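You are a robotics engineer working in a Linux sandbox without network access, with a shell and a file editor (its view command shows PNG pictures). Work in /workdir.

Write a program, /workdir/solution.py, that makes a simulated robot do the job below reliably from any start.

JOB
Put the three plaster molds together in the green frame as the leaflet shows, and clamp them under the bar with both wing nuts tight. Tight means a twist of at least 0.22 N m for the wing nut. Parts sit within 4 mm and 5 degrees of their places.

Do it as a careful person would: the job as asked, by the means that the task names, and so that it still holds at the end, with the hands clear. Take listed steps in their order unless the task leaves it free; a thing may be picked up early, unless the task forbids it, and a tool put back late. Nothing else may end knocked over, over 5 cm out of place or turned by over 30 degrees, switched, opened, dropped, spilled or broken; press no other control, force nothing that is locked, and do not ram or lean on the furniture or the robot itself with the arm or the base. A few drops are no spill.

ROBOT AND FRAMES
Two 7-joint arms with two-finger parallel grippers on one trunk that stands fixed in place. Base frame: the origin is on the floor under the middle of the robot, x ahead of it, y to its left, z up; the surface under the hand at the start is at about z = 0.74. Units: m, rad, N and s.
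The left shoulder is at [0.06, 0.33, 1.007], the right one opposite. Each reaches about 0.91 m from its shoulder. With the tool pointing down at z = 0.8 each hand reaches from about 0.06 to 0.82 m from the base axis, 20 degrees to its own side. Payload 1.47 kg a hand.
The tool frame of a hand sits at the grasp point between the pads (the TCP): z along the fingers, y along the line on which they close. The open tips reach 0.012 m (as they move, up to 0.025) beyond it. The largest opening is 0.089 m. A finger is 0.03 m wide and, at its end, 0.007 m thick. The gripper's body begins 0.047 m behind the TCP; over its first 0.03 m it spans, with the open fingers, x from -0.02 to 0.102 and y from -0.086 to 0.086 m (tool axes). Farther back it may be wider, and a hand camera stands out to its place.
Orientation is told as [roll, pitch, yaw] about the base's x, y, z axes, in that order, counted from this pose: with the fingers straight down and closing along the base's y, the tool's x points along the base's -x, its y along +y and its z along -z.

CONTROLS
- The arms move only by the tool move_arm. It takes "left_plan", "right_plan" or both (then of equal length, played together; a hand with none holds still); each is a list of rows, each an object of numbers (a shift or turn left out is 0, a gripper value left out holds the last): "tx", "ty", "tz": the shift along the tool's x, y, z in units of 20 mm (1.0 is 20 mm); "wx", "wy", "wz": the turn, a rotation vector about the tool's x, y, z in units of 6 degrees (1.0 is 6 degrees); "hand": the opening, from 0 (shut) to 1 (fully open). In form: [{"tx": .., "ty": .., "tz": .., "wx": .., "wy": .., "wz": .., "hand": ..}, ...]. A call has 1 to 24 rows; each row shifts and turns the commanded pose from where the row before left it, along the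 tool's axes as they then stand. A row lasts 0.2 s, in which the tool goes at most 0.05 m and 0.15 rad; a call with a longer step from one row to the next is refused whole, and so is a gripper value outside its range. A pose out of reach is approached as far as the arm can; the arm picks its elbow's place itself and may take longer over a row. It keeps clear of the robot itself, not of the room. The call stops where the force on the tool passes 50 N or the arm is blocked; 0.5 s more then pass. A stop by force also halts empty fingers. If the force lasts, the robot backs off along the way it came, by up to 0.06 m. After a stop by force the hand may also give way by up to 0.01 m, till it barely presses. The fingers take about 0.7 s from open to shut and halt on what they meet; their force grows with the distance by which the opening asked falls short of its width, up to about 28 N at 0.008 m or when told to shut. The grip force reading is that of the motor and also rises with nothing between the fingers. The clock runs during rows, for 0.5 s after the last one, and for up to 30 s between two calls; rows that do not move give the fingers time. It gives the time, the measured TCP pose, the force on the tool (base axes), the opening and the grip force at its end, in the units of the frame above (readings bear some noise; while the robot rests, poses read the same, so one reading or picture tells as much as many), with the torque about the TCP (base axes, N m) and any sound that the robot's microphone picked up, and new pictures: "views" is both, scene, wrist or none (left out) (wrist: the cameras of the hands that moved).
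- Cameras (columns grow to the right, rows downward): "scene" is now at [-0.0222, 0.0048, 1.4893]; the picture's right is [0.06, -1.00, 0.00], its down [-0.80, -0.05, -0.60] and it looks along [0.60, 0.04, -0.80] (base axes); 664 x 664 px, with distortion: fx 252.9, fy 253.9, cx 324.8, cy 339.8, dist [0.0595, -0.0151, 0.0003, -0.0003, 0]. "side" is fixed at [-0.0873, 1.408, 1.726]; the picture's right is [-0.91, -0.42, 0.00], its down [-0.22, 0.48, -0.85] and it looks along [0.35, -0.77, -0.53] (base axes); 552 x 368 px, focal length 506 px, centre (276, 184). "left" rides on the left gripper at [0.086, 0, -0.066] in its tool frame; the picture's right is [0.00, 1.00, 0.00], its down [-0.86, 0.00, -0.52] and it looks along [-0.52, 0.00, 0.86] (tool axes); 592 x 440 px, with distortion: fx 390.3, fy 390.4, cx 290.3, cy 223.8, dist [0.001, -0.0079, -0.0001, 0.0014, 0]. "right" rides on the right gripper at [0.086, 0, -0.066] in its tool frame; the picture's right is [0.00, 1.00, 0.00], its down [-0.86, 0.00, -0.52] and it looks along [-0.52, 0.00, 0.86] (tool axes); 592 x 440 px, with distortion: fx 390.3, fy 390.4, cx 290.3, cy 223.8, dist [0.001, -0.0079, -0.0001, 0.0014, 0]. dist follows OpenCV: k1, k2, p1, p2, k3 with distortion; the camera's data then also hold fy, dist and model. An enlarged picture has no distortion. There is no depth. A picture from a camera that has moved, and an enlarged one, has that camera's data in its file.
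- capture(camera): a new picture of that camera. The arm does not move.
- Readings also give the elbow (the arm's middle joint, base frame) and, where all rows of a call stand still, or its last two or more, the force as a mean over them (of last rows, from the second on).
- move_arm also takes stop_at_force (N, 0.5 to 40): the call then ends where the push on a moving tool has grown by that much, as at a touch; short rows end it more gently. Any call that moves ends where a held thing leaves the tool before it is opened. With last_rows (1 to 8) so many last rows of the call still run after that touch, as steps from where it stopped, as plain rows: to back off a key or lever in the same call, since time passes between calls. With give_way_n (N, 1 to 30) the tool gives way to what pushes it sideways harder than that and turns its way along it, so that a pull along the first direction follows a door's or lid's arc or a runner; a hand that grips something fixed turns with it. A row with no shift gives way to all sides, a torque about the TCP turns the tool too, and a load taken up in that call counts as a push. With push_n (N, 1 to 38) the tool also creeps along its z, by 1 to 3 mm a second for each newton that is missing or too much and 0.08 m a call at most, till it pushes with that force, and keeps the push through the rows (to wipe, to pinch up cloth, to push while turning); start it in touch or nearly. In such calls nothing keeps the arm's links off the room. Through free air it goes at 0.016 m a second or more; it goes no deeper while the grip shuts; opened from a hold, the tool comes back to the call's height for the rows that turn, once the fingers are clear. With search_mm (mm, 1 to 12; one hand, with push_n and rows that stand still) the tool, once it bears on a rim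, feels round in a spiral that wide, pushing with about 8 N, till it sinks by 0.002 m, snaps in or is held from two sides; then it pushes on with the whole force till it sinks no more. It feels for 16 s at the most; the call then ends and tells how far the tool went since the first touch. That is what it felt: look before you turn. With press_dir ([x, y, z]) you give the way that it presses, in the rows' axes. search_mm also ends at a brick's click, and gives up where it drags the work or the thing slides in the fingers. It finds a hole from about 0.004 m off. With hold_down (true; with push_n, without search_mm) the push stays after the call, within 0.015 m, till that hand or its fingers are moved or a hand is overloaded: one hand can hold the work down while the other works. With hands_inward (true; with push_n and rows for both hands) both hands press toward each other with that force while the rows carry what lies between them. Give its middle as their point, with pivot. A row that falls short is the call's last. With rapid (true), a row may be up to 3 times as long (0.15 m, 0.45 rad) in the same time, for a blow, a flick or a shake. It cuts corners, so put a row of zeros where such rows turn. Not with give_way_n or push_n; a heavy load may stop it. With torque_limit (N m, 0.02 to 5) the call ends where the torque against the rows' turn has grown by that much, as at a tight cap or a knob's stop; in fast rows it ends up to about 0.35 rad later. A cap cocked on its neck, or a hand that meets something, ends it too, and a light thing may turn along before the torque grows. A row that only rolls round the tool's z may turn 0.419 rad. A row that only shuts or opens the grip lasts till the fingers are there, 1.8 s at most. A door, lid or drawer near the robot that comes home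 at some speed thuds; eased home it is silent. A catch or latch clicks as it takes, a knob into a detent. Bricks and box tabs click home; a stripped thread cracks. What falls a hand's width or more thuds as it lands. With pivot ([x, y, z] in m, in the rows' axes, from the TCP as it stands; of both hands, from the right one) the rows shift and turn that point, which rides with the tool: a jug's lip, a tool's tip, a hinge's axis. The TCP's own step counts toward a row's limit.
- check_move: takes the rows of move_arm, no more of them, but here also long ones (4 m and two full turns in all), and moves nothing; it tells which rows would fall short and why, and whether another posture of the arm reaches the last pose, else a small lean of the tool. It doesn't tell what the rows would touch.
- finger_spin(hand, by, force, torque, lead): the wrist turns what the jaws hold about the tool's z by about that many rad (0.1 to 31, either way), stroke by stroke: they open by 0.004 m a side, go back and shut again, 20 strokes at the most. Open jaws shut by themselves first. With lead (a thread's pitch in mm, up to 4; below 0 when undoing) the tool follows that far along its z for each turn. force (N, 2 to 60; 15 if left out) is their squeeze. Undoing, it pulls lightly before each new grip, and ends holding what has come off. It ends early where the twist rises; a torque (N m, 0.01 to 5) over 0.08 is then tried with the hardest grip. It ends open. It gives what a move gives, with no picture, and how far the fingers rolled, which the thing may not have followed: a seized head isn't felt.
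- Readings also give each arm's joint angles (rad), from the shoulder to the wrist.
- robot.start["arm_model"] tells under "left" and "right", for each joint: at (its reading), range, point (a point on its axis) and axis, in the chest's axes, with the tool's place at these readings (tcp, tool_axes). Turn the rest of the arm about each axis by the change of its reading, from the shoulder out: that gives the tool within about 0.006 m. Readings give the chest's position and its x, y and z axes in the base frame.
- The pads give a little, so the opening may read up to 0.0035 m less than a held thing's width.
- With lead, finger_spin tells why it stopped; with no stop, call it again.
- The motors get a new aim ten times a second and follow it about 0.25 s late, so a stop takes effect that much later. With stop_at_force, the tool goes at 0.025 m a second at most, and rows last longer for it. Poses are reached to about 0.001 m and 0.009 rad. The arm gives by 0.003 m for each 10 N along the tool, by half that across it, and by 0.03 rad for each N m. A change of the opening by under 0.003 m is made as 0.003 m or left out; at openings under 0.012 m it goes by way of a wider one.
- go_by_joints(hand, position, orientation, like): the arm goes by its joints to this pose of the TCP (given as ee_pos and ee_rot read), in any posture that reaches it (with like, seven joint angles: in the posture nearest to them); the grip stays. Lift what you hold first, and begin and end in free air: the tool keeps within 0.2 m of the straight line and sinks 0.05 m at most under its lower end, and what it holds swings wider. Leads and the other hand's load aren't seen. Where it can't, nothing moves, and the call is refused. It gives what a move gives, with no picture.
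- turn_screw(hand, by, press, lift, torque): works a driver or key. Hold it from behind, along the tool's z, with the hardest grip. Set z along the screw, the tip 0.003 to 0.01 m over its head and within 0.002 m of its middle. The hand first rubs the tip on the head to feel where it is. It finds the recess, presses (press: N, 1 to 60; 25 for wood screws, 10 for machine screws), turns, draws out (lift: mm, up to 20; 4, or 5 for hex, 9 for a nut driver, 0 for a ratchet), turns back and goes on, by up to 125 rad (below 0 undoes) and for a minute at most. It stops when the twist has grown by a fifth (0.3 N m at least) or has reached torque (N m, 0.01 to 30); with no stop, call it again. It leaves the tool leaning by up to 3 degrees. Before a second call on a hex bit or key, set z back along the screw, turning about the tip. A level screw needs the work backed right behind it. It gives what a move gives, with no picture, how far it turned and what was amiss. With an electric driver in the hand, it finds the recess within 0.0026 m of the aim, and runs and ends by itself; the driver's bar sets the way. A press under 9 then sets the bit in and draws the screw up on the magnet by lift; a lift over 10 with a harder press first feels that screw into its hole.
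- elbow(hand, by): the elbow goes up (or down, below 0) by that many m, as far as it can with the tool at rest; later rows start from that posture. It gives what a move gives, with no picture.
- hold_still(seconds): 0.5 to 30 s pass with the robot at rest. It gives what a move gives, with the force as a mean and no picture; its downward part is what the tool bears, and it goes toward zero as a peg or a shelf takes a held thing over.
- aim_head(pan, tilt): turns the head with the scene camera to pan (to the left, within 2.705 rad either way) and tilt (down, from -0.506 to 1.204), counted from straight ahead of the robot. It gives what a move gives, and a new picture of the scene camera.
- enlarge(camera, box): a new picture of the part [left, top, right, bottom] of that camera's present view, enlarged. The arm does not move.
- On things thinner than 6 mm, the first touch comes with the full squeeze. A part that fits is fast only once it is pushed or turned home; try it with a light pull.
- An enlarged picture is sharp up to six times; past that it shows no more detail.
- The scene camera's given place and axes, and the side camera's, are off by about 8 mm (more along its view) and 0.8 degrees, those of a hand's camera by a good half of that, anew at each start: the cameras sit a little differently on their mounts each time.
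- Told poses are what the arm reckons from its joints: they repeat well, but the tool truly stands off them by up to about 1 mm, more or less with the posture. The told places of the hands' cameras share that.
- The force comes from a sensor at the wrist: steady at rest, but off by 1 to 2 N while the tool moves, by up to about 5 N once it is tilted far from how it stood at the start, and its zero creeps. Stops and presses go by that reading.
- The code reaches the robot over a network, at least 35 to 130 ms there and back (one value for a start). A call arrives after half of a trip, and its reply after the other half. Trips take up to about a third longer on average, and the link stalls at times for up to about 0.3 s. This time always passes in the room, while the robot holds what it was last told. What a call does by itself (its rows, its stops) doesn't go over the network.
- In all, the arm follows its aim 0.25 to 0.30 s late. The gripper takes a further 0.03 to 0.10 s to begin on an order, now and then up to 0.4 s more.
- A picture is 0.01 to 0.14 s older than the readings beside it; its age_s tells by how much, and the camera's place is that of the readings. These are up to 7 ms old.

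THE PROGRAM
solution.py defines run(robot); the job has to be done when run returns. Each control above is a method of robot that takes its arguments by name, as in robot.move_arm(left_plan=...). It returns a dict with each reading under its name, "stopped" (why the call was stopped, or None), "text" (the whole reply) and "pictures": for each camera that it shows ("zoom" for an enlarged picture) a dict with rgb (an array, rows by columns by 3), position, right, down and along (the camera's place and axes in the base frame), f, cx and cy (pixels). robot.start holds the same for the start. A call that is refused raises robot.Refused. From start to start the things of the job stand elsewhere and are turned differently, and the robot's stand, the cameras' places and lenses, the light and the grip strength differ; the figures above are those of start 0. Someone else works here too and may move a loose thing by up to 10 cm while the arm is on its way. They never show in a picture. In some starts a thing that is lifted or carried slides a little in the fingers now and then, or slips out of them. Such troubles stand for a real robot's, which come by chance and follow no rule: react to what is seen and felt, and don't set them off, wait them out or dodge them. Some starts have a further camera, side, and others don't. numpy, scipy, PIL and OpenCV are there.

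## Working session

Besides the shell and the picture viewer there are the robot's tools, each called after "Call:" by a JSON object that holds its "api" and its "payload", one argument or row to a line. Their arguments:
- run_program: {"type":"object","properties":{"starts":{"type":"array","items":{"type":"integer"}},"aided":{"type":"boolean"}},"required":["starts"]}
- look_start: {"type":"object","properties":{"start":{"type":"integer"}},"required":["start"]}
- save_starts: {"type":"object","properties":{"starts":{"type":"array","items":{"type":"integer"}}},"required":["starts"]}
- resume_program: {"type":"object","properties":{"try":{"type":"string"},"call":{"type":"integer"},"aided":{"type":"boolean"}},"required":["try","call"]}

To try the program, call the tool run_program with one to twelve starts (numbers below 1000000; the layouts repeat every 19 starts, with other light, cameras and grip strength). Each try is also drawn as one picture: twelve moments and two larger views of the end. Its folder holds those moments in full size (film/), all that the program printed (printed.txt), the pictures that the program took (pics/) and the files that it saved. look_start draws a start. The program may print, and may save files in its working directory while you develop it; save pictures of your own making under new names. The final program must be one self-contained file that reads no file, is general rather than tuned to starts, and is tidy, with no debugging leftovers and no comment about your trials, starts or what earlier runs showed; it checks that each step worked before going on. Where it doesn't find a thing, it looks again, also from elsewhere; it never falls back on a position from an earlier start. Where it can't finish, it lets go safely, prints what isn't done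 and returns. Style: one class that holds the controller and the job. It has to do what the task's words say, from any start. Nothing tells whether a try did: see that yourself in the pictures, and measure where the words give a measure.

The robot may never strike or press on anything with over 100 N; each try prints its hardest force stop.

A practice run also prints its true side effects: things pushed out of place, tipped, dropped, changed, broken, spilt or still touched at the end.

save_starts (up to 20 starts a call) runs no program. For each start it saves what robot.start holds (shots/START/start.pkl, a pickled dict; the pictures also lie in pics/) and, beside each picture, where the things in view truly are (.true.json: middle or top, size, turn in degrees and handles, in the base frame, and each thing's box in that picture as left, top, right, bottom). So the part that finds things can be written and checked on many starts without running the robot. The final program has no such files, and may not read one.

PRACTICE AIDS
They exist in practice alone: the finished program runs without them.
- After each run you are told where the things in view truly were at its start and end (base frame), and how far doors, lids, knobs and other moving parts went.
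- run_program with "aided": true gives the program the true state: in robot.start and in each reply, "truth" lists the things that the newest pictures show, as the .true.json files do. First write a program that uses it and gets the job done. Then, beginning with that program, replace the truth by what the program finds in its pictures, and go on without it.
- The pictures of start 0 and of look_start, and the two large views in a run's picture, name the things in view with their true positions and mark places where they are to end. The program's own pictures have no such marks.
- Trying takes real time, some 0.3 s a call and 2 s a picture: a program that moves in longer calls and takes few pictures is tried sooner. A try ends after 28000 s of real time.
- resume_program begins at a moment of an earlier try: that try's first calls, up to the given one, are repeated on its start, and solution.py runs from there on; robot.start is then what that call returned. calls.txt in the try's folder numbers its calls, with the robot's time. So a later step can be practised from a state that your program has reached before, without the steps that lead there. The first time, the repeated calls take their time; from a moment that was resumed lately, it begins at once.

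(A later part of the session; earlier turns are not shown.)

```bash
cd /workdir; cat dev/collect.py; cat dev/models.py; cat dev/meas.py; cat dev/dimfit.py; cat dump.py; cat dev/mont.py
```

```text
import pickle
def run(robot):
    st=robot.start; S={'r':st}
    chest=pose(np.array(st['chest axes']).T,st['chest position'])
    CH={h:arm_chain(st['arm_model'][h],chest) for h in SIDE}
    tool=lambda h: pose(Rotation.from_euler('xyz',S['r'][h+'_ee_rot']).as_matrix(),S['r'][h+'_ee_pos'])@TOOL_DOWN
    cmd={h:tool(h) for h in SIDE}
    LOG=[]
    def go(h,g):
        poses,q=route(CH[h],np.array(S['r'][h+'_joint angles']),cmd[h],g)
        rows=rows_of(cmd[h],poses)+[{}]
        for i in range(0,len(rows),24):
            S['r']=r=robot.move_arm(**{h+'_plan':rows[i:i+24]})
            bad=[k+str(v) for k,v in r.items() if 'reach' in k or 'short' in k]
            if r['stopped'] or bad: print('STOP',h,r['stopped'],bad,g[:3,3]); cmd[h]=tool(h); return
        cmd[h]=g; qq,room=postures(CH[h],[g])
        LOG.append((h,g,tool(h),r[h+'_joint angles'],q,qq[0],room[0]))
    CAM=pose(np.array([[0,1,0],[-0.8561,0,-0.5167],[-0.5167,0,0.8561]]).T,(0.086,0,-0.066))
    def view(t,d,yaw,el): return shift(*t)@turn('z',yaw)@turn('y',el-58.9)@TOOL_DOWN@pose(CAM[:3,:3])@shift(0,0,-d)@inverse(CAM)
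    park=lambda h: shift(0.27,0.45*SIDE[h],1.12)@turn('z',180)@TOOL_DOWN
    for h in SIDE:
        go(h,shift(0,0,1.12-cmd[h][2,3])@cmd[h]); go(h,park(h))
    r=robot.aim_head(pan=0,tilt=0.93)
    p=r['pictures']['scene']; hsv=cv2.cvtColor(p['rgb'],cv2.COLOR_RGB2HSV)
    m=((hsv[...,0]>50)&(hsv[...,0]<100)&(hsv[...,1]>50)&(hsv[...,2]>25)).astype(np.uint8)
    n,l,s,c=cv2.connectedComponentsWithStats(m); k=1+np.argmax(s[1:,4]); u,v=c[k]
    ray=p['along']+p['right']*(u-p['cx'])/p['f']+p['down']*(v-p['cy'])/p['f']; F=p['position']+ray*(0.76-p['position'][2])/ray[2]
    print('frame',F.round(3))
    for h,s in SIDE.items():
        for dx,dy,d,yaw,el in ((-0.03,0.0,0.45,45,55),(-0.03,0.33,0.42,90,80),(0.03,0.33,0.42,180,90),(-0.06,0.08,0.44,180,88),(-0.05,0.05,0.38,270,60),(-0.12,0.30,0.42,270,78)):
            go(h,view((F[0]+dx,F[1]+s*dy,0.755),d,s*yaw,el)); robot.capture(camera=h)
        go(h,park(h))
    pickle.dump(LOG,open('log.pkl','wb'))
from geo import *
D=dict(fw=336,fd=112,ft=8,pitch=88,pw=55,pd=87,rim=3,rh=4,stud=150,sh=139,
  bl=336,bw=44,bt=18,bbig=13.5,bsm=5,bp=88,bs=150,
  ow=52,od=84,oh=22,rw=41,rd=73,rw2=38,rd2=70,rz=4.5,
  tw=40,tw2=37,tb=15,tb2=13.5,hd=42,
  cw=52,cd=84,ch=24,cr=13,cr2=8,cz=5.5,
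  n0=9.5,n1=8,nh=13,wx0=9,wz0=2,wx1=15,wz1=5,wx2=23,wz2=14,wx3=22.5,wz3=21.5,wx4=15,wz4=23,wt=1.8,nb=5)
def frame(d):
    d=Record(**d); t=d.ft
    sol=[block(-d.fw/2,d.fw/2,-d.fd/2,d.fd/2,0,t)]
    lines=cage(plate(d.fw,d.fd,0),plate(d.fw,d.fd,t)); cones=[]
    for x in (-d.pitch,0,d.pitch):
        a,b=d.pw/2,d.pd/2
        for s in (-1,1):
            sol+=[block(x+s*a,x+s*(a+d.rim),-b-d.rim,b+d.rim,0,t+d.rh),block(x-a-d.rim,x+a+d.rim,s*b,s*(b+d.rim),0,t+d.rh)]
        for e in (0,2*d.rim):
            lines+=[closed(plate(d.pw+e,d.pd+e,z,x)) for z in (t,t+d.rh)]
    for x in (-d.stud,d.stud):
        sol.append(np.r_[ring(4,0,x,8),ring(4,d.sh-2,x,8)]); cones.append((x,4,t+8,4,d.sh-3)); lines.append(closed(ring(3,d.sh,x,10)))
    return shape(sol,lines,cones,3.1)
def bar(d):
    d=Record(**d); lo,hi=plate(d.bl,d.bw,-d.bt/2),plate(d.bl,d.bw,d.bt/2)
    lines=cage(lo,hi)+[closed(ring(d.bbig,d.bt/2,x)) for x in (-d.bp,0,d.bp)]+[closed(ring(d.bsm,d.bt/2,x,12)) for x in (-d.bs,d.bs)]
    return shape([np.r_[lo,hi]],lines,(),3.1)
def foot(d):
    d=Record(**d); h=d.oh/2; lo,hi=plate(d.ow,d.od,-h),plate(d.ow,d.od,h); a,b=plate(d.rw,d.rd,h),plate(d.rw2,d.rd2,h-d.rz)
    sol=[np.r_[lo,plate(d.ow,d.od,h-d.rz)]]
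    for i in range(4):
        k=[i,(i+1)%4]; sol.append(np.r_[lo[k],hi[k],a[k],b[k]])
    return shape(sol,cage(lo,hi)+cage(a,b))
def half(d):
    d=Record(**d); F=-21; B=F+d.hd
    prof=[(9.8,-33),(14.2,-24),(16,-15),(15.4,-5),(7.05,18.5),(7.9,33)]
    out=lambda z: np.array([[-20,F,z],[-24,F,z],[-26,F,z],[-26,B,z],[26,B,z],[26,F,z],[23.8,F,z],[21.7,F-2,z],[20,F,z]],float)
    lines=[];sol=[block(-26,26,F+16,B,-28,28)]
    for s in (-1,1):
        a=rect(-d.tw/2,d.tw/2,F,d.tb,28*s); b=rect(-d.tw2/2,d.tw2/2,F,d.tb2,33*s); r=prof[0 if s<0 else -1][0]
        arc=ring(r,33*s,0,16)[:9]+(0,F,0)
        lines+=[out(28*s),a[[1,2,3,0]],np.r_[arc[:1],b[[1,2,3,0]],arc[::-1]]]+[np.array(p) for p in zip(a,b)]
        lines+=[np.array([[s*r,F,z] for r,z in prof])]
        sol+=[np.r_[rect(-d.tw/2,d.tw/2,F+r,d.tb,27*s),rect(-d.tw2/2,d.tw2/2,F+r,d.tb2,33*s)],block(16*s,26*s,F,B,-28,28)]
        for e in (-1,1): sol+=[np.r_[rect(e*r,e*d.tw/2,F,d.tb,28*s),rect(e*r,e*d.tw2/2,F,d.tb2,33*s)]]
    lines+=[np.array(p) for p in zip(out(-28)[[2,3,4,5,7]],out(28)[[2,3,4,5,7]])]
    return shape(sol,lines)
def collar(d):
    d=Record(**d); h=d.ch/2; lo,hi=plate(d.cw,d.cd,-h),plate(d.cw,d.cd,h)
    return shape([np.r_[lo,hi]],cage(lo,hi)+[closed(ring(d.cr,h))])
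def nut(d):
    d=Record(**d); sol=[np.r_[ring(d.n0,0,0,12),ring(d.n1,d.nh,0,12)]]
    lines=[closed(ring(d.n0,0,0,16)),closed(ring(d.n1,d.nh,0,16)),closed(ring(d.nb,d.nh,0,12)),closed(ring(d.nb,0,0,12))]
    for s in (-1,1):
        w=[(d.wx0,d.wz0),(d.wx1,d.wz1),(d.wx2,d.wz2),(d.wx3,d.wz3),(d.wx4,d.wz4),(d.n1-0.8,d.nh)]
        a,b=[np.array([[s*x,y,z] for x,z in w]) for y in (-d.wt,d.wt)]
        sol.append(np.r_[a,b]); lines+=[a,b]+[np.array(p) for p in zip(a[2:5],b[2:5])]
    return shape(sol,lines,[(0,d.n0,0,d.n1,d.nh)],1.5)
import sys,json,glob,pickle
sys.path.insert(0,'/workdir/dev')
from geo import *
from PIL import Image
def load(f):
    j=json.load(open(f[:-4]+'.json')); im=np.array(Image.open(f).convert('RGB'))
    if 'dist' in j:
        K=np.array([[j['f'],0,j['cx']],[0,j['fy'],j['cy']],[0,0,1]]); K2=K.copy(); K2[1,1]=j['f']
        im=cv2.undistort(im,K,np.array(j['dist']),None,K2)
    R=Rotation.from_matrix(np.c_[j['right'],j['down'],j['along']]).as_matrix()
    return Record(rgb=im,img=cv2.GaussianBlur(im.astype(np.float32),(0,0),0.7),f=j['f'],c=np.array([j['cx'],j['cy']])+OFF,told=pose(R,j['position']),name=f)
OFF=-0.5
def proj(v,X): return v.f*X[:,:2]/X[:,2:]+v.c
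def peaks(v,uv,n,R):
    t=np.c_[-n[:,1],n[:,0]]; s=np.arange(-R-2,R+3)
    prof=0
    for k in (-1.5,0,1.5):
        m=(uv[:,None]+s[None,:,None]*n[:,None]+k*t[:,None]).astype(np.float32)
        prof=prof+cv2.remap(v.img,m[...,0],m[...,1],cv2.INTER_LINEAR,borderMode=cv2.BORDER_REPLICATE)/3
    g=np.linalg.norm(prof[:,2:]-prof[:,:-2],axis=2)/2
    a,b,c=g[:,:-2],g[:,1:-1],g[:,2:]
    ok=(b>a)&(b>=c)&(b>2.5)
    pos=s[2:-2]+0.5*(a-c)/np.minimum(a-2*b+c,-1e-6)
    return np.where(ok,pos,1e3),np.where(ok,b,0)
def overlay(v,cam,items,sc=1):
    im=cv2.resize(v.rgb,None,fx=sc,fy=sc,interpolation=cv2.INTER_CUBIC)
    for body,T in items:
        M=inverse(cam)@T; P,_=seen_edges(body,inverse(M)[:3,3]); X=moved(M,P); X=X[X[:,2]>0.01]
        for u in (proj(v,X)+0.5)*sc-0.5:
            if abs(u).max()<5000: cv2.circle(im,(int(u[0]*16),int(u[1]*16)),int(10),(255,0,0),-1,cv2.LINE_AA,4)
    return im
from meas import *
import models, geo
def pts_all(body,eye):
    h=geo.hidden; geo.hidden=lambda b,p,e: np.zeros(len(p),bool)
    P,T=seen_edges(body,eye); geo.hidden=h; return P,T
def dimfit(views,items,free,D,Rs=(14,10,8,6,4,4,3,3,3),vs=(0.0005,0.001),ms=(0.005,0.01),verbose=True,mount=None):
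    """items: list of [name,T,prior sigma(6)]"""
    D=dict(D); mount=np.eye(4) if mount is None else mount; vc=[np.eye(4) for v in views]; T0=[i[1].copy() for i in items]
    ni,nv=len(items),len(views); n=6*(1+ni+nv)+len(free)
    for R in Rs:
        B={i[0]:getattr(models,i[0])(D) for i in items}
        B2=[{k:getattr(models,k)({**D,f:D[f]+1e-3}) for k in B} for f in free]
        H=np.zeros((n,n)); g=np.zeros(n); allr=[]
        for vi,v in enumerate(views):
            cam=v.told@mount@vc[vi]
            for ii,(name,T,_) in enumerate(items):
                M=inverse(cam)@T; eye=inverse(M)[:3,3]; P,Tn=pts_all(B[name],eye)
                k=~hidden(B[name],P,eye); X=moved(M,P); k&=X[:,2]>0.02; uv=proj(v,X); h,w=v.rgb.shape[:2]
                k&=(uv[:,0]>5)&(uv[:,0]<w-5)&(uv[:,1]>5)&(uv[:,1]<h-5)
                for jj,(n2,T2,_) in enumerate(items):
                    if jj!=ii: k&=~hidden(B[n2],moved(inverse(T2)@T,P),(inverse(T2)@cam)[:3,3])
                if k.sum()<20: continue
                X=X[k];uv=uv[k];t=unit(proj(v,X+1e-4*Tn[k]@M[:3,:3].T)-uv); nn=np.c_[-t[:,1],t[:,0]]
                pos,st=peaks(v,uv,nn,R); j=np.argmax(np.minimum(st,8)/(1+(pos/(R/3))**2),1); r=pos[np.arange(len(j)),j]
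                wt=(abs(r)<R)/(1+(r/(R/4))**2)**2
                G=v.f/X[:,2:]*np.c_[nn,-(nn*X[:,:2]).sum(1)/X[:,2]]; Gi=G@M[:3,:3]
                J=np.zeros((len(r),n)); Jc=-np.c_[G,np.cross(X,G)]
                J[:,:6]=Jc; J[:,6+6*ii:12+6*ii]=np.c_[Gi,np.cross(P[k],Gi)]; J[:,6+6*ni+6*vi:12+6*ni+6*vi]=Jc
                for fi in range(len(free)):
                    P2=pts_all(B2[fi][name],eye)[0]
                    if len(P2)==len(P): J[:,n-len(free)+fi]=((P2-P)[k]*Gi).sum(1)/1e-3
                r=np.where(wt>0,r,0); H+=J.T@(J*wt[:,None])*0.3; g+=J.T@(wt*r)*0.3; allr+=list(r[wt>0])
        def prior(o,x,s):
            w=1/np.array(s)**2; H[range(o,o+len(x)),range(o,o+len(x))]+=w; g[o:o+len(x)]-=w*x
        prior(0,to_twist(mount),np.repeat(ms,3))
        for ii in range(ni): prior(6+6*ii,to_twist(inverse(T0[ii])@items[ii][1]),items[ii][2])
        for vi in range(nv): prior(6+6*ni+6*vi,to_twist(vc[vi]),np.repeat(vs,3))
        if free: prior(n-len(free),np.zeros(len(free)),[0.5]*len(free))
        x=np.linalg.solve(H,g); mount=mount@from_twist(x[:6])
        for ii in range(ni): items[ii][1]=items[ii][1]@from_twist(x[6+6*ii:12+6*ii])
        for vi in range(nv): vc[vi]=vc[vi]@from_twist(x[6+6*ni+6*vi:12+6*ni+6*vi])
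        for fi,f in enumerate(free): D[f]+=x[n-len(free)+fi]
    if verbose:
        np.set_printoptions(suppress=True,precision=2,linewidth=150)
        print('med',np.median(np.abs(allr)),'mount',to_twist(mount)*1000)
        for i in items: print(i[0],i[1][:3,3]*1000,Rotation.from_matrix(i[1][:3,:3]).as_euler('xyz',degrees=True))
        print('views',np.array([to_twist(c)*1000 for c in vc]).std(0))
        print({f:round(float(D[f]),2) for f in free})
    return D,[v.told@mount@c for v,c in zip(views,vc)],mount
def sheet(views,cams,items,D,out,cols=3):
    ims=[cv2.resize(overlay(v,c,[(getattr(models,i[0])(D),i[1]) for i in items]),(592,444)) for v,c in zip(views,cams)]
    while len(ims)%cols: ims.append(ims[0]*0)
    Image.fromarray(np.vstack([np.hstack(ims[i:i+cols]) for i in range(0,len(ims),cols)])).save(out)
import json,sys,pickle
for s in range(19):
    print('--- start',s)
    th={}
    for c in ['scene','left','right','side']:
        try: d=json.load(open(f'shots/{s}/pics/000_{c}.true.json'))
        except: continue
        for t in d['things']:
            th[(t['name'],tuple(t['centre']))]=t
    for k in sorted(th):
        t=th[k]; print('  ',t['name'],t['centre'],t['size'],t['yaw'],t['tilt'],{a:b for a,b in t.items() if a not in('name','centre','size','yaw','tilt','box','foot_top_z')})
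import sys
from PIL import Image, ImageDraw
out=sys.argv[1]; cols=int(sys.argv[2]); fs=sys.argv[3:]
ims=[Image.open(f).convert('RGB') for f in fs]
w=max(i.width for i in ims); h=max(i.height for i in ims)
rows=(len(ims)+cols-1)//cols
M=Image.new('RGB',(w*cols,h*rows))
for k,(i,f) in enumerate(zip(ims,fs)):
    ImageDraw.Draw(i).text((3,3),'/'.join(f.split('/')[-3::2]),fill=(255,255,0))
    M.paste(i,((k%cols)*w,(k//cols)*h))
if M.width>1900: M=M.resize((1900,int(M.height*1900/M.width)),Image.LANCZOS)
M.save(out)
```

```bash
cd /workdir; python dump.py | grep -v "^---" | awk '{print}' | head -0; python dump.py | sed -n 1,50p; ls runs; cat shots/0/pics/000_scene.true.json | head -80
```

```text
--- start 0
   clamp bar [0.49, 0.05, 0.761] [0.336, 0.044, 0.018] -90.0 0 {}
   mold board [0.55, 0.05, 0.746] [0.78, 0.33, 0.012] -90.0 0 {}
   mold collar [0.432, -0.351, 0.761] [0.052, 0.084, 0.024] -96.0 18 {}
   mold collar [0.576, -0.374, 0.759] [0.052, 0.084, 0.024] -175.0 9 {}
   mold collar [0.677, -0.349, 0.761] [0.052, 0.084, 0.024] 90.0 23 {}
   mold foot [0.426, 0.423, 0.763] [0.052, 0.084, 0.022] 14.0 0 {}
   mold foot [0.492, 0.284, 0.763] [0.052, 0.084, 0.022] 29.0 0 {}
   mold foot [0.739, 0.375, 0.759] [0.052, 0.084, 0.022] 30.0 11 {}
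   mold half [0.399, 0.156, 0.785] [0.052, 0.044, 0.066] -146.0 0 {}
   mold half [0.41, -0.177, 0.785] [0.052, 0.044, 0.066] -123.0 0 {}
   mold half [0.559, -0.169, 0.785] [0.052, 0.044, 0.066] -31.0 0 {}
   mold half [0.579, 0.287, 0.785] [0.052, 0.044, 0.066] -120.0 0 {}
   mold half [0.649, 0.29, 0.785] [0.052, 0.044, 0.066] -90.0 0 {}
   mold half [0.75, -0.23, 0.773] [0.052, 0.044, 0.066] -66.0 0 {}
   wing nut [0.363, 0.246, 0.751] [0.046, 0.019, 0.023] 128.0 0 {}
   wing nut [0.42, -0.06, 0.763] [0.046, 0.019, 0.023] -90.0 0 {}
--- start 1
   clamp bar [0.39, -0.05, 0.761] [0.336, 0.044, 0.018] -90.0 0 {}
   mold board [0.45, -0.05, 0.746] [0.78, 0.33, 0.012] -90.0 0 {}
   mold collar [0.38, -0.45, 0.762] [0.052, 0.084, 0.024] 168.0 13 {}
   mold collar [0.485, -0.385, 0.764] [0.052, 0.084, 0.024] -94.0 0 {}
   mold collar [0.591, -0.473, 0.759] [0.052, 0.084, 0.024] -12.0 9 {}
   mold foot [0.321, 0.322, 0.763] [0.052, 0.084, 0.022] -108.0 0 {}
   mold foot [0.45, 0.285, 0.763] [0.052, 0.084, 0.022] -90.0 0 {}
   mold foot [0.565, 0.285, 0.763] [0.052, 0.084, 0.022] -90.0 0 {}
   mold half [0.295, -0.216, 0.785] [0.052, 0.044, 0.066] -35.0 0 {}
   mold half [0.351, 0.205, 0.785] [0.052, 0.044, 0.066] 99.0 0 {}
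   mold half [0.43, -0.269, 0.785] [0.052, 0.044, 0.066] -174.0 0 {}
   mold half [0.449, 0.19, 0.785] [0.052, 0.044, 0.066] -90.0 0 {}
   mold half [0.55, 0.194, 0.785] [0.052, 0.044, 0.066] -131.0 0 {}
   mold half [0.643, -0.308, 0.773] [0.052, 0.044, 0.066] 0.0 0 {}
   wing nut [0.264, 0.167, 0.751] [0.046, 0.019, 0.023] 113.0 0 {}
   wing nut [0.319, -0.079, 0.759] [0.046, 0.019, 0.023] -172.0 119 {}
--- start 2
   clamp bar [0.34, 0.05, 0.761] [0.336, 0.044, 0.018] -90.0 0 {}
   mold collar [0.348, -0.282, 0.764] [0.052, 0.084, 0.024] -115.0 0 {}
   mold collar [0.391, -0.367, 0.752] [0.052, 0.084, 0.024] 90.0 0 {}
   mold collar [0.506, -0.36, 0.761] [0.052, 0.084, 0.024] 160.0 10 {}
   mold foot [0.283, 0.354, 0.763] [0.052, 0.084, 0.022] -111.0 0 {}
   mold foot [0.4, 0.385, 0.763] [0.052, 0.084, 0.022] -90.0 0 {}
   mold foot [0.59, 0.357, 0.757] [0.052, 0.084, 0.022] 177.0 15 {}
   mold frame [0.46, 0.05, 0.821] [0.336, 0.112, 0.139] -90.0 0 {}
   mold half [0.264, 0.242, 0.785] [0.052, 0.044, 0.066] -68.0 0 {}
   mold half [0.301, -0.19, 0.785] [0.052, 0.044, 0.066] 90.0 0 {}
   mold half [0.39, 0.286, 0.785] [0.052, 0.044, 0.066] 109.0 0 {}
   mold half [0.413, -0.19, 0.785] [0.052, 0.044, 0.066] 102.0 0 {}
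   mold half [0.476, 0.284, 0.785] [0.052, 0.044, 0.066] 14.0 0 {}
   mold half [0.497, -0.18, 0.785] [0.052, 0.044, 0.066] -175.0 0 {}
   wing nut [0.236, -0.101, 0.757] [0.046, 0.019, 0.023] -44.0 141 {}
002_start0
003_start0
004_start0
005_start0
006_start17
007_start17
008_start17
009_start1
010_start19
010_start8
{"time_s": 0.0, "things": [{"name": "mold foot", "centre": [0.739, 0.375, 0.759], "size": [0.052, 0.084, 0.022], "yaw": 30.0, "tilt": 11, "foot_top_z": [0.74, 0.777]}, {"name": "mold half", "centre": [0.649, 0.29, 0.785], "size": [0.052, 0.044, 0.066], "yaw": -90.0, "tilt": 0, "foot_top_z": [0.752, 0.818], "box": [252, 294, 270, 311]}, {"name": "mold half", "centre": [0.75, -0.23, 0.773], "size": [0.052, 0.044, 0.066], "yaw": -66.0, "tilt": 0, "foot_top_z": [0.74, 0.806], "box": [385, 293, 402, 301]}, {"name": "mold collar", "centre": [0.576, -0.374, 0.759], "size": [0.052, 0.084, 0.024], "yaw": -175.0, "tilt": 9, "foot_top_z": [0.74, 0.777], "box": [425, 320, 453, 337]}, {"name": "mold foot", "centre": [0.492, 0.284, 0.763], "size": [0.052, 0.084, 0.022], "yaw": 29.0, "tilt": 0, "foot_top_z": [0.752, 0.774], "box": [241, 327, 270, 349]}, {"name": "mold half", "centre": [0.579, 0.287, 0.785], "size": [0.052, 0.044, 0.066], "yaw": -120.0, "tilt": 0, "foot_top_z": [0.752, 0.818], "box": [248, 303, 270, 326]}, {"name": "mold half", "centre": [0.559, -0.169, 0.785], "size": [0.052, 0.044, 0.066], "yaw": -31.0, "tilt": 0, "foot_top_z": [0.752, 0.818], "box": [373, 313, 393, 337]}, {"name": "mold collar", "centre": [0.677, -0.349, 0.761], "size": [0.052, 0.084, 0.024], "yaw": 90.0, "tilt": 23, "foot_top_z": [0.74, 0.782], "box": [421, 298, 437, 319]}, {"name": "mold foot", "centre": [0.426, 0.423, 0.763], "size": [0.052, 0.084, 0.022], "yaw": 14.0, "tilt": 0, "foot_top_z":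 [0.752, 0.774], "box": [195, 341, 225, 361]}, {"name": "mold half", "centre": [0.399, 0.156, 0.785], "size": [0.052, 0.044, 0.066], "yaw": -146.0, "tilt": 0, "foot_top_z": [0.752, 0.818], "box": [276, 345, 297, 372]}, {"name": "mold half", "centre": [0.41, -0.177, 0.785], "size": [0.052, 0.044, 0.066], "yaw": -123.0, "tilt": 0, "foot_top_z": [0.752, 0.818], "box": [377, 348, 401, 374]}, {"name": "mold collar", "centre": [0.432, -0.351, 0.761], "size": [0.052, 0.084, 0.024], "yaw": -96.0, "tilt": 18, "foot_top_z": [0.74, 0.782], "box": [430, 348, 452, 377]}, {"name": "clamp bar", "centre": [0.49, 0.05, 0.761], "size": [0.336, 0.044, 0.018], "yaw": -90.0, "tilt": 0, "foot_top_z": [0.752, 0.77], "box": [272, 332, 369, 350]}, {"name": "wing nut", "centre": [0.363, 0.246, 0.751], "size": [0.046, 0.019, 0.023], "yaw": 128.0, "tilt": 0, "foot_top_z": [0.74, 0.763], "box": [252, 367, 266, 376]}, {"name": "wing nut", "centre": [0.42, -0.06, 0.763], "size": [0.046, 0.019, 0.023], "yaw": -90.0, "tilt": 0, "foot_top_z": [0.752, 0.775], "box": [345, 358, 359, 364]}, {"name": "mold board", "centre": [0.55, 0.05, 0.746], "size": [0.78, 0.33, 0.012], "yaw": -90.0, "tilt": 0, "foot_top_z": [0.74, 0.752], "box": [203, 295, 438, 378]}]}
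```

View /workdir/start0/pics/000_scene.png

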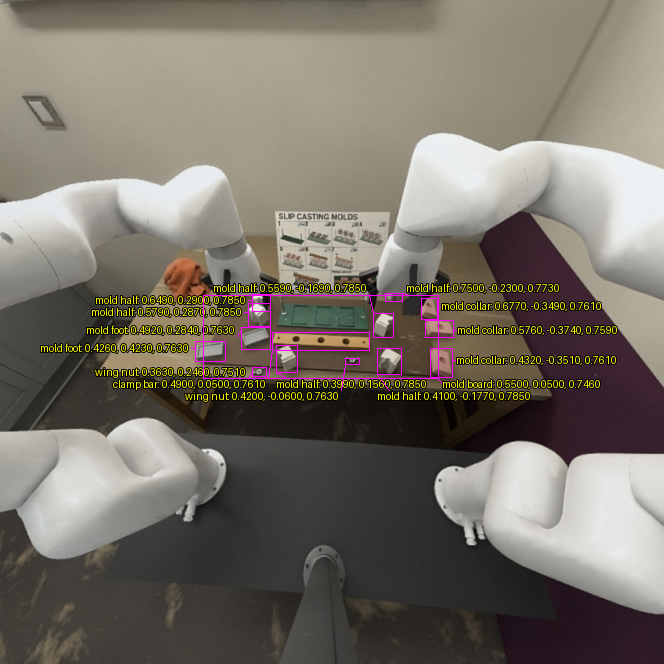

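Call:
{"api": "run_program", "payload": {
  "starts": [20,21,22,23,24,25,26,28,29],
  "aided": true
}}

```text
start 20: the program ran to its end; ended at 56 s after 31 calls; force stops 0; side effects: none; picture: runs/011_start20/film.png
truly, at the start (base frame, m): mold foot middle [0.565, 0.285, 0.763], turned -90.0 degrees; mold half middle [0.55, 0.194, 0.785], turned -131.0 degrees; mold half middle [0.643, -0.308, 0.773], turned 0.0 degrees; mold collar middle [0.591, -0.473, 0.759], turned -12.0 degrees; mold foot middle [0.45, 0.285, 0.763], turned -90.0 degrees; mold half middle [0.449, 0.19, 0.785], turned -90.0 degrees; mold half middle [0.43, -0.269, 0.785], turned -174.0 degrees; mold collar middle [0.485, -0.385, 0.764], turned -94.0 degrees; mold foot middle [0.321, 0.322, 0.763], turned -108.0 degrees; mold half middle [0.351, 0.205, 0.785], turned 99.0 degrees; mold half middle [0.295, -0.216, 0.785], turned -35.0 degrees; mold collar middle [0.38, -0.45, 0.762], turned 168.0 degrees; clamp bar middle [0.39, -0.05, 0.761], turned -90.0 degrees; wing nut middle [0.264, 0.167, 0.751], turned 113.0 degrees; wing nut middle [0.319, -0.079, 0.759], turned -172.0 degrees; mold frame middle [0.51, -0.05, 0.821], turned -90.0 degrees
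truly, at the end (base frame, m): mold foot middle [0.565, 0.285, 0.763], turned -90.0 degrees; mold half middle [0.55, 0.194, 0.785], turned -131.0 degrees; mold half middle [0.643, -0.308, 0.773], turned 0.0 degrees; mold collar middle [0.591, -0.473, 0.759], turned -12.0 degrees; mold foot middle [0.45, 0.285, 0.763], turned -90.0 degrees; mold half middle [0.449, 0.19, 0.785], turned -90.0 degrees; mold half middle [0.43, -0.269, 0.785], turned -174.0 degrees; mold collar middle [0.485, -0.385, 0.764], turned -94.0 degrees; mold foot middle [0.321, 0.322, 0.763], turned -108.0 degrees; mold half middle [0.351, 0.205, 0.785], turned 99.0 degrees; mold half middle [0.295, -0.216, 0.785], turned -35.0 degrees; mold collar middle [0.38, -0.45, 0.762], turned 168.0 degrees; clamp bar middle [0.39, -0.05, 0.761], turned -90.0 degrees; wing nut middle [0.264, 0.167, 0.751], turned 113.0 degrees; wing nut middle [0.319, -0.079, 0.759], turned -172.0 degrees
frame [ 0.517 -0.07   0.76 ]

start 21: the program ran to its end; ended at 59 s after 31 calls; force stops 0; side effects: none; picture: runs/011_start21/film.png
truly, at the start (base frame, m): mold foot middle [0.59, 0.358, 0.757], turned 178.0 degrees; mold half middle [0.476, 0.284, 0.785], turned 14.0 degrees; mold half middle [0.497, -0.18, 0.785], turned -175.0 degrees; mold collar middle [0.506, -0.36, 0.761], turned 160.0 degrees; mold foot middle [0.4, 0.385, 0.763], turned -90.0 degrees; mold half middle [0.39, 0.286, 0.785], turned 109.0 degrees; mold half middle [0.413, -0.19, 0.785], turned 102.0 degrees; mold collar middle [0.391, -0.367, 0.752], turned 90.0 degrees; mold foot middle [0.283, 0.354, 0.763], turned -111.0 degrees; mold half middle [0.264, 0.243, 0.785], turned -68.0 degrees; mold half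 middle [0.301, -0.19, 0.785], turned 90.0 degrees; mold collar middle [0.348, -0.282, 0.764], turned -115.0 degrees; clamp bar middle [0.34, 0.05, 0.761], turned -90.0 degrees; wing nut middle [0.237, -0.101, 0.757], turned -44.0 degrees; wing nut middle [0.277, 0.003, 0.759], turned 47.0 degrees; mold frame middle [0.46, 0.05, 0.821], turned -90.0 degrees
truly, at the end (base frame, m): mold foot middle [0.59, 0.358, 0.757], turned 178.0 degrees; mold half middle [0.476, 0.284, 0.785], turned 14.0 degrees; mold half middle [0.497, -0.18, 0.785], turned -175.0 degrees; mold collar middle [0.506, -0.36, 0.761], turned 160.0 degrees; mold foot middle [0.4, 0.385, 0.763], turned -90.0 degrees; mold half middle [0.39, 0.286, 0.785], turned 109.0 degrees; mold half middle [0.413, -0.19, 0.785], turned 102.0 degrees; mold collar middle [0.391, -0.367, 0.752], turned 90.0 degrees; mold foot middle [0.283, 0.354, 0.763], turned -111.0 degrees; mold half middle [0.264, 0.243, 0.785], turned -68.0 degrees; mold half middle [0.301, -0.19, 0.785], turned 90.0 degrees; mold collar middle [0.348, -0.282, 0.764], turned -115.0 degrees; clamp bar middle [0.34, 0.05, 0.761], turned -90.0 degrees; wing nut middle [0.237, -0.101, 0.757], turned -44.0 degrees; wing nut middle [0.277, 0.003, 0.759], turned 47.0 degrees
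frame [ 0.461 -0.029  0.76 ]

start 22: the program ran to its end; ended at 58 s after 31 calls; force stops 0; side effects: none; picture: runs/011_start22/film.png
truly, at the start (base frame, m): mold foot middle [0.571, 0.326, 0.762], turned -110.0 degrees; mold half middle [0.472, 0.249, 0.785], turned 170.0 degrees; mold half middle [0.61, -0.312, 0.766], turned -105.0 degrees; mold collar middle [0.398, -0.433, 0.758], turned 129.0 degrees; mold foot middle [0.409, 0.326, 0.763], turned 77.0 degrees; mold half middle [0.399, 0.24, 0.785], turned -90.0 degrees; mold half middle [0.423, -0.214, 0.785], turned 170.0 degrees; mold collar middle [0.548, -0.359, 0.764], turned -55.0 degrees; mold foot middle [0.276, 0.369, 0.763], turned -67.0 degrees; mold half middle [0.313, 0.239, 0.785], turned -10.0 degrees; mold half middle [0.279, -0.233, 0.785], turned 82.0 degrees; mold collar middle [0.3, -0.428, 0.758], turned -178.0 degrees; clamp bar middle [0.34, 0.0, 0.761], turned -90.0 degrees; wing nut middle [0.265, -0.017, 0.759], turned 152.0 degrees; wing nut middle [0.252, 0.041, 0.759], turned 135.0 degrees; mold frame middle [0.46, 0.0, 0.821], turned -90.0 degrees
truly, at the end (base frame, m): mold foot middle [0.571, 0.326, 0.762], turned -110.0 degrees; mold half middle [0.472, 0.249, 0.785], turned 170.0 degrees; mold half middle [0.61, -0.312, 0.766], turned -105.0 degrees; mold collar middle [0.398, -0.433, 0.758], turned 129.0 degrees; mold foot middle [0.409, 0.326, 0.763], turned 77.0 degrees; mold half middle [0.399, 0.24, 0.785], turned -90.0 degrees; mold half middle [0.423, -0.214, 0.785], turned 170.0 degrees; mold collar middle [0.548, -0.359, 0.764], turned -55.0 degrees; mold foot middle [0.276, 0.369, 0.763], turned -67.0 degrees; mold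 half middle [0.313, 0.239, 0.785], turned -10.0 degrees; mold half middle [0.279, -0.233, 0.785], turned 82.0 degrees; mold collar middle [0.3, -0.428, 0.758], turned -178.0 degrees; clamp bar middle [0.34, 0.0, 0.761], turned -90.0 degrees; wing nut middle [0.265, -0.017, 0.759], turned 152.0 degrees; wing nut middle [0.252, 0.041, 0.759], turned 135.0 degrees
frame [ 0.457 -0.012  0.76 ]

start 23: the program ran to its end; ended at 58 s after 31 calls; force stops 0; side effects: none; picture: runs/011_start23/film.png
truly, at the start (base frame, m): mold foot middle [0.589, 0.312, 0.759], turned 66.0 degrees; mold half middle [0.482, 0.232, 0.785], turned 11.0 degrees; mold half middle [0.501, -0.24, 0.785], turned 90.0 degrees; mold collar middle [0.538, -0.427, 0.758], turned 4.0 degrees; mold foot middle [0.4, 0.335, 0.763], turned -90.0 degrees; mold half middle [0.399, 0.245, 0.785], turned -10.0 degrees; mold half middle [0.401, -0.24, 0.785], turned 90.0 degrees; mold collar middle [0.404, -0.42, 0.752], turned -87.0 degrees; mold foot middle [0.274, 0.388, 0.763], turned 73.0 degrees; mold half middle [0.293, 0.3, 0.785], turned 37.0 degrees; mold half middle [0.313, -0.226, 0.785], turned -45.0 degrees; mold collar middle [0.28, -0.411, 0.76], turned -39.0 degrees; clamp bar middle [0.34, 0.0, 0.761], turned -90.0 degrees; wing nut middle [0.262, 0.16, 0.759], turned -150.0 degrees; wing nut middle [0.261, -0.069, 0.759], turned -173.0 degrees; mold frame middle [0.46, 0.0, 0.821], turned -90.0 degrees
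truly, at the end (base frame, m): mold foot middle [0.589, 0.312, 0.759], turned 66.0 degrees; mold half middle [0.482, 0.232, 0.785], turned 11.0 degrees; mold half middle [0.501, -0.24, 0.785], turned 90.0 degrees; mold collar middle [0.538, -0.427, 0.758], turned 4.0 degrees; mold foot middle [0.4, 0.335, 0.763], turned -90.0 degrees; mold half middle [0.399, 0.245, 0.785], turned -10.0 degrees; mold half middle [0.401, -0.24, 0.785], turned 90.0 degrees; mold collar middle [0.404, -0.42, 0.752], turned -87.0 degrees; mold foot middle [0.274, 0.388, 0.763], turned 73.0 degrees; mold half middle [0.293, 0.3, 0.785], turned 37.0 degrees; mold half middle [0.313, -0.226, 0.785], turned -45.0 degrees; mold collar middle [0.28, -0.411, 0.76], turned -39.0 degrees; clamp bar middle [0.34, 0.0, 0.761], turned -90.0 degrees; wing nut middle [0.262, 0.16, 0.759], turned -150.0 degrees; wing nut middle [0.261, -0.069, 0.759], turned -173.0 degrees
frame [ 0.465 -0.084  0.76 ]

start 24: the program ran to its end; ended at 56 s after 31 calls; force stops 0; side effects: none; picture: runs/011_start24/film.png
truly, at the start (base frame, m): mold foot middle [0.7, 0.406, 0.758], turned -63.0 degrees; mold half middle [0.599, 0.29, 0.785], turned -90.0 degrees; mold half middle [0.601, -0.19, 0.785], turned 90.0 degrees; mold collar middle [0.603, -0.312, 0.764], turned 27.0 degrees; mold foot middle [0.532, 0.374, 0.763], turned 100.0 degrees; mold half middle [0.499, 0.29, 0.785], turned -90.0 degrees; mold half middle [0.537, -0.165, 0.785], turned 88.0 degrees; mold collar middle [0.426, -0.375, 0.759], turned -19.0 degrees; mold foot middle [0.37, 0.446, 0.762], turned 115.0 degrees; mold half middle [0.414, 0.309, 0.785], turned -5.0 degrees; mold half middle [0.346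, -0.199, 0.785], turned -80.0 degrees; mold collar middle [0.385, -0.285, 0.764], turned -90.0 degrees; clamp bar middle [0.44, 0.05, 0.761], turned -90.0 degrees; wing nut middle [0.368, -0.055, 0.759], turned 68.0 degrees; wing nut middle [0.351, 0.04, 0.759], turned 94.0 degrees; mold board middle [0.5, 0.05, 0.746], turned -90.0 degrees
truly, at the end (base frame, m): mold foot middle [0.7, 0.406, 0.758], turned -63.0 degrees; mold half middle [0.599, 0.29, 0.785], turned -90.0 degrees; mold half middle [0.601, -0.19, 0.785], turned 90.0 degrees; mold collar middle [0.603, -0.312, 0.764], turned 27.0 degrees; mold foot middle [0.532, 0.374, 0.763], turned 100.0 degrees; mold half middle [0.499, 0.29, 0.785], turned -90.0 degrees; mold half middle [0.537, -0.165, 0.785], turned 88.0 degrees; mold collar middle [0.426, -0.375, 0.759], turned -19.0 degrees; mold foot middle [0.37, 0.446, 0.762], turned 115.0 degrees; mold half middle [0.414, 0.309, 0.785], turned -5.0 degrees; mold half middle [0.346, -0.199, 0.785], turned -80.0 degrees; mold collar middle [0.385, -0.285, 0.764], turned -90.0 degrees; clamp bar middle [0.44, 0.05, 0.761], turned -90.0 degrees; wing nut middle [0.368, -0.055, 0.759], turned 68.0 degrees; wing nut middle [0.351, 0.04, 0.759], turned 94.0 degrees
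frame [0.563 0.047 0.76 ]

start 25: the program ran to its end; ended at 57 s after 31 calls; force stops 0; side effects: none; picture: runs/011_start25/film.png
truly, at the start (base frame, m): mold foot middle [0.625, 0.395, 0.761], turned 57.0 degrees; mold half middle [0.601, 0.265, 0.785], turned 148.0 degrees; mold half middle [0.662, -0.218, 0.773], turned 137.0 degrees; mold collar middle [0.581, -0.32, 0.764], turned -33.0 degrees; mold foot middle [0.45, 0.385, 0.763], turned -90.0 degrees; mold half middle [0.449, 0.29, 0.785], turned -90.0 degrees; mold half middle [0.468, -0.16, 0.785], turned 96.0 degrees; mold collar middle [0.45, -0.285, 0.764], turned -90.0 degrees; mold foot middle [0.303, 0.429, 0.763], turned 169.0 degrees; mold half middle [0.303, 0.329, 0.785], turned 81.0 degrees; mold half middle [0.337, -0.193, 0.785], turned -107.0 degrees; mold collar middle [0.401, -0.381, 0.758], turned 175.0 degrees; clamp bar middle [0.39, 0.05, 0.761], turned -90.0 degrees; wing nut middle [0.338, 0.262, 0.759], turned 40.0 degrees; wing nut middle [0.32, -0.344, 0.753], turned -163.0 degrees; mold board middle [0.45, 0.05, 0.746], turned -90.0 degrees
truly, at the end (base frame, m): mold foot middle [0.625, 0.395, 0.761], turned 57.0 degrees; mold half middle [0.601, 0.265, 0.785], turned 148.0 degrees; mold half middle [0.662, -0.218, 0.773], turned 137.0 degrees; mold collar middle [0.581, -0.32, 0.764], turned -33.0 degrees; mold foot middle [0.45, 0.385, 0.763], turned -90.0 degrees; mold half middle [0.449, 0.29, 0.785], turned -90.0 degrees; mold half middle [0.468, -0.16, 0.785], turned 96.0 degrees; mold collar middle [0.45, -0.285, 0.764], turned -90.0 degrees; mold foot middle [0.303, 0.429, 0.763], turned 169.0 degrees; mold half middle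 [0.303, 0.329, 0.785], turned 81.0 degrees; mold half middle [0.337, -0.193, 0.785], turned -107.0 degrees; mold collar middle [0.401, -0.381, 0.758], turned 175.0 degrees; clamp bar middle [0.39, 0.05, 0.761], turned -90.0 degrees; wing nut middle [0.338, 0.262, 0.759], turned 40.0 degrees; wing nut middle [0.32, -0.344, 0.753], turned -163.0 degrees
frame [0.481 0.045 0.76 ]

start 26: the program ran to its end; ended at 57 s after 31 calls; force stops 0; side effects: none; picture: runs/011_start26/film.png
truly, at the start (base frame, m): mold foot middle [0.595, 0.277, 0.763], turned 22.0 degrees; mold half middle [0.549, 0.19, 0.785], turned -90.0 degrees; mold half middle [0.605, -0.283, 0.785], turned 16.0 degrees; mold collar middle [0.601, -0.426, 0.762], turned 166.0 degrees; mold foot middle [0.45, 0.285, 0.763], turned -90.0 degrees; mold half middle [0.449, 0.19, 0.785], turned -90.0 degrees; mold half middle [0.476, -0.296, 0.785], turned 52.0 degrees; mold collar middle [0.49, -0.457, 0.759], turned -88.0 degrees; mold foot middle [0.352, 0.35, 0.761], turned 173.0 degrees; mold half middle [0.311, 0.236, 0.785], turned -132.0 degrees; mold half middle [0.345, -0.269, 0.785], turned 12.0 degrees; mold collar middle [0.335, -0.385, 0.764], turned -90.0 degrees; clamp bar middle [0.39, -0.05, 0.761], turned -90.0 degrees; wing nut middle [0.327, -0.096, 0.759], turned 4.0 degrees; wing nut middle [0.335, -0.171, 0.759], turned 116.0 degrees; mold frame middle [0.51, -0.05, 0.821], turned -90.0 degrees
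truly, at the end (base frame, m): mold foot middle [0.595, 0.277, 0.763], turned 22.0 degrees; mold half middle [0.549, 0.19, 0.785], turned -90.0 degrees; mold half middle [0.605, -0.283, 0.785], turned 16.0 degrees; mold collar middle [0.601, -0.426, 0.762], turned 166.0 degrees; mold foot middle [0.45, 0.285, 0.763], turned -90.0 degrees; mold half middle [0.449, 0.19, 0.785], turned -90.0 degrees; mold half middle [0.476, -0.296, 0.785], turned 52.0 degrees; mold collar middle [0.49, -0.457, 0.759], turned -88.0 degrees; mold foot middle [0.352, 0.35, 0.761], turned 173.0 degrees; mold half middle [0.311, 0.236, 0.785], turned -132.0 degrees; mold half middle [0.345, -0.269, 0.785], turned 12.0 degrees; mold collar middle [0.335, -0.385, 0.764], turned -90.0 degrees; clamp bar middle [0.39, -0.05, 0.761], turned -90.0 degrees; wing nut middle [0.327, -0.096, 0.759], turned 4.0 degrees; wing nut middle [0.335, -0.171, 0.759], turned 116.0 degrees
frame [ 0.505 -0.066  0.76 ]

start 28: the program ran to its end; ended at 58 s after 31 calls; force stops 0; side effects: none; picture: runs/011_start28/film.png
truly, at the start (base frame, m): mold foot middle [0.622, 0.39, 0.762], turned 139.0 degrees; mold half middle [0.584, 0.276, 0.785], turned -111.0 degrees; mold half middle [0.551, -0.19, 0.785], turned 90.0 degrees; mold collar middle [0.598, -0.367, 0.759], turned -178.0 degrees; mold foot middle [0.45, 0.385, 0.763], turned -90.0 degrees; mold half middle [0.421, 0.264, 0.785], turned -88.0 degrees; mold half middle [0.316, -0.108, 0.785], turned -41.0 degrees; mold collar middle [0.505, -0.381, 0.752], turned -77.0 degrees; mold foot middle [0.338, 0.434, 0.763], turned -83.0 degrees; mold half middle [0.349, 0.29, 0.785], turned -90.0 degrees; mold half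 middle [0.351, -0.19, 0.785], turned 90.0 degrees; mold collar middle [0.387, -0.255, 0.764], turned 89.0 degrees; clamp bar middle [0.39, 0.05, 0.761], turned -90.0 degrees; wing nut middle [0.319, 0.201, 0.759], turned -17.0 degrees; wing nut middle [0.279, 0.065, 0.751], turned 129.0 degrees; mold frame middle [0.51, 0.05, 0.821], turned -90.0 degrees
truly, at the end (base frame, m): mold foot middle [0.622, 0.39, 0.762], turned 139.0 degrees; mold half middle [0.584, 0.276, 0.785], turned -111.0 degrees; mold half middle [0.551, -0.19, 0.785], turned 90.0 degrees; mold collar middle [0.598, -0.367, 0.759], turned -178.0 degrees; mold foot middle [0.45, 0.385, 0.763], turned -90.0 degrees; mold half middle [0.421, 0.264, 0.785], turned -88.0 degrees; mold half middle [0.316, -0.108, 0.785], turned -41.0 degrees; mold collar middle [0.505, -0.381, 0.752], turned -77.0 degrees; mold foot middle [0.338, 0.434, 0.763], turned -83.0 degrees; mold half middle [0.349, 0.29, 0.785], turned -90.0 degrees; mold half middle [0.351, -0.19, 0.785], turned 90.0 degrees; mold collar middle [0.387, -0.255, 0.764], turned 89.0 degrees; clamp bar middle [0.39, 0.05, 0.761], turned -90.0 degrees; wing nut middle [0.319, 0.201, 0.759], turned -17.0 degrees; wing nut middle [0.279, 0.065, 0.751], turned 129.0 degrees
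frame [0.527 0.033 0.76 ]

start 29: the program ran to its end; ended at 57 s after 31 calls; force stops 0; side effects: none; picture: runs/011_start29/film.png
truly, at the start (base frame, m): mold foot middle [0.679, 0.306, 0.76], turned -98.0 degrees; mold half middle [0.586, 0.175, 0.785], turned 37.0 degrees; mold half middle [0.582, -0.279, 0.785], turned -149.0 degrees; mold collar middle [0.615, -0.385, 0.764], turned -90.0 degrees; mold foot middle [0.441, 0.31, 0.763], turned 52.0 degrees; mold half middle [0.483, 0.178, 0.785], turned -64.0 degrees; mold half middle [0.465, -0.285, 0.785], turned 30.0 degrees; mold collar middle [0.39, -0.485, 0.758], turned 9.0 degrees; mold foot middle [0.348, 0.318, 0.763], turned 172.0 degrees; mold half middle [0.377, 0.215, 0.785], turned -167.0 degrees; mold half middle [0.353, -0.26, 0.785], turned -35.0 degrees; mold collar middle [0.624, -0.482, 0.758], turned 18.0 degrees; clamp bar middle [0.44, -0.05, 0.761], turned -90.0 degrees; wing nut middle [0.364, 0.116, 0.759], turned 132.0 degrees; wing nut middle [0.342, -0.163, 0.757], turned -179.0 degrees; mold board middle [0.5, -0.05, 0.746], turned -90.0 degrees
truly, at the end (base frame, m): mold foot middle [0.679, 0.306, 0.76], turned -98.0 degrees; mold half middle [0.586, 0.175, 0.785], turned 37.0 degrees; mold half middle [0.582, -0.279, 0.785], turned -149.0 degrees; mold collar middle [0.615, -0.385, 0.764], turned -90.0 degrees; mold foot middle [0.441, 0.31, 0.763], turned 52.0 degrees; mold half middle [0.483, 0.178, 0.785], turned -64.0 degrees; mold half middle [0.465, -0.285, 0.785], turned 30.0 degrees; mold collar middle [0.39, -0.485, 0.758], turned 9.0 degrees; mold foot middle [0.348, 0.318, 0.763], turned 172.0 degrees; mold half middle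 [0.377, 0.215, 0.785], turned -167.0 degrees; mold half middle [0.353, -0.26, 0.785], turned -35.0 degrees; mold collar middle [0.624, -0.482, 0.758], turned 18.0 degrees; clamp bar middle [0.44, -0.05, 0.761], turned -90.0 degrees; wing nut middle [0.364, 0.116, 0.759], turned 132.0 degrees; wing nut middle [0.342, -0.163, 0.757], turned -179.0 degrees
frame [ 0.566 -0.061  0.76 ]
```

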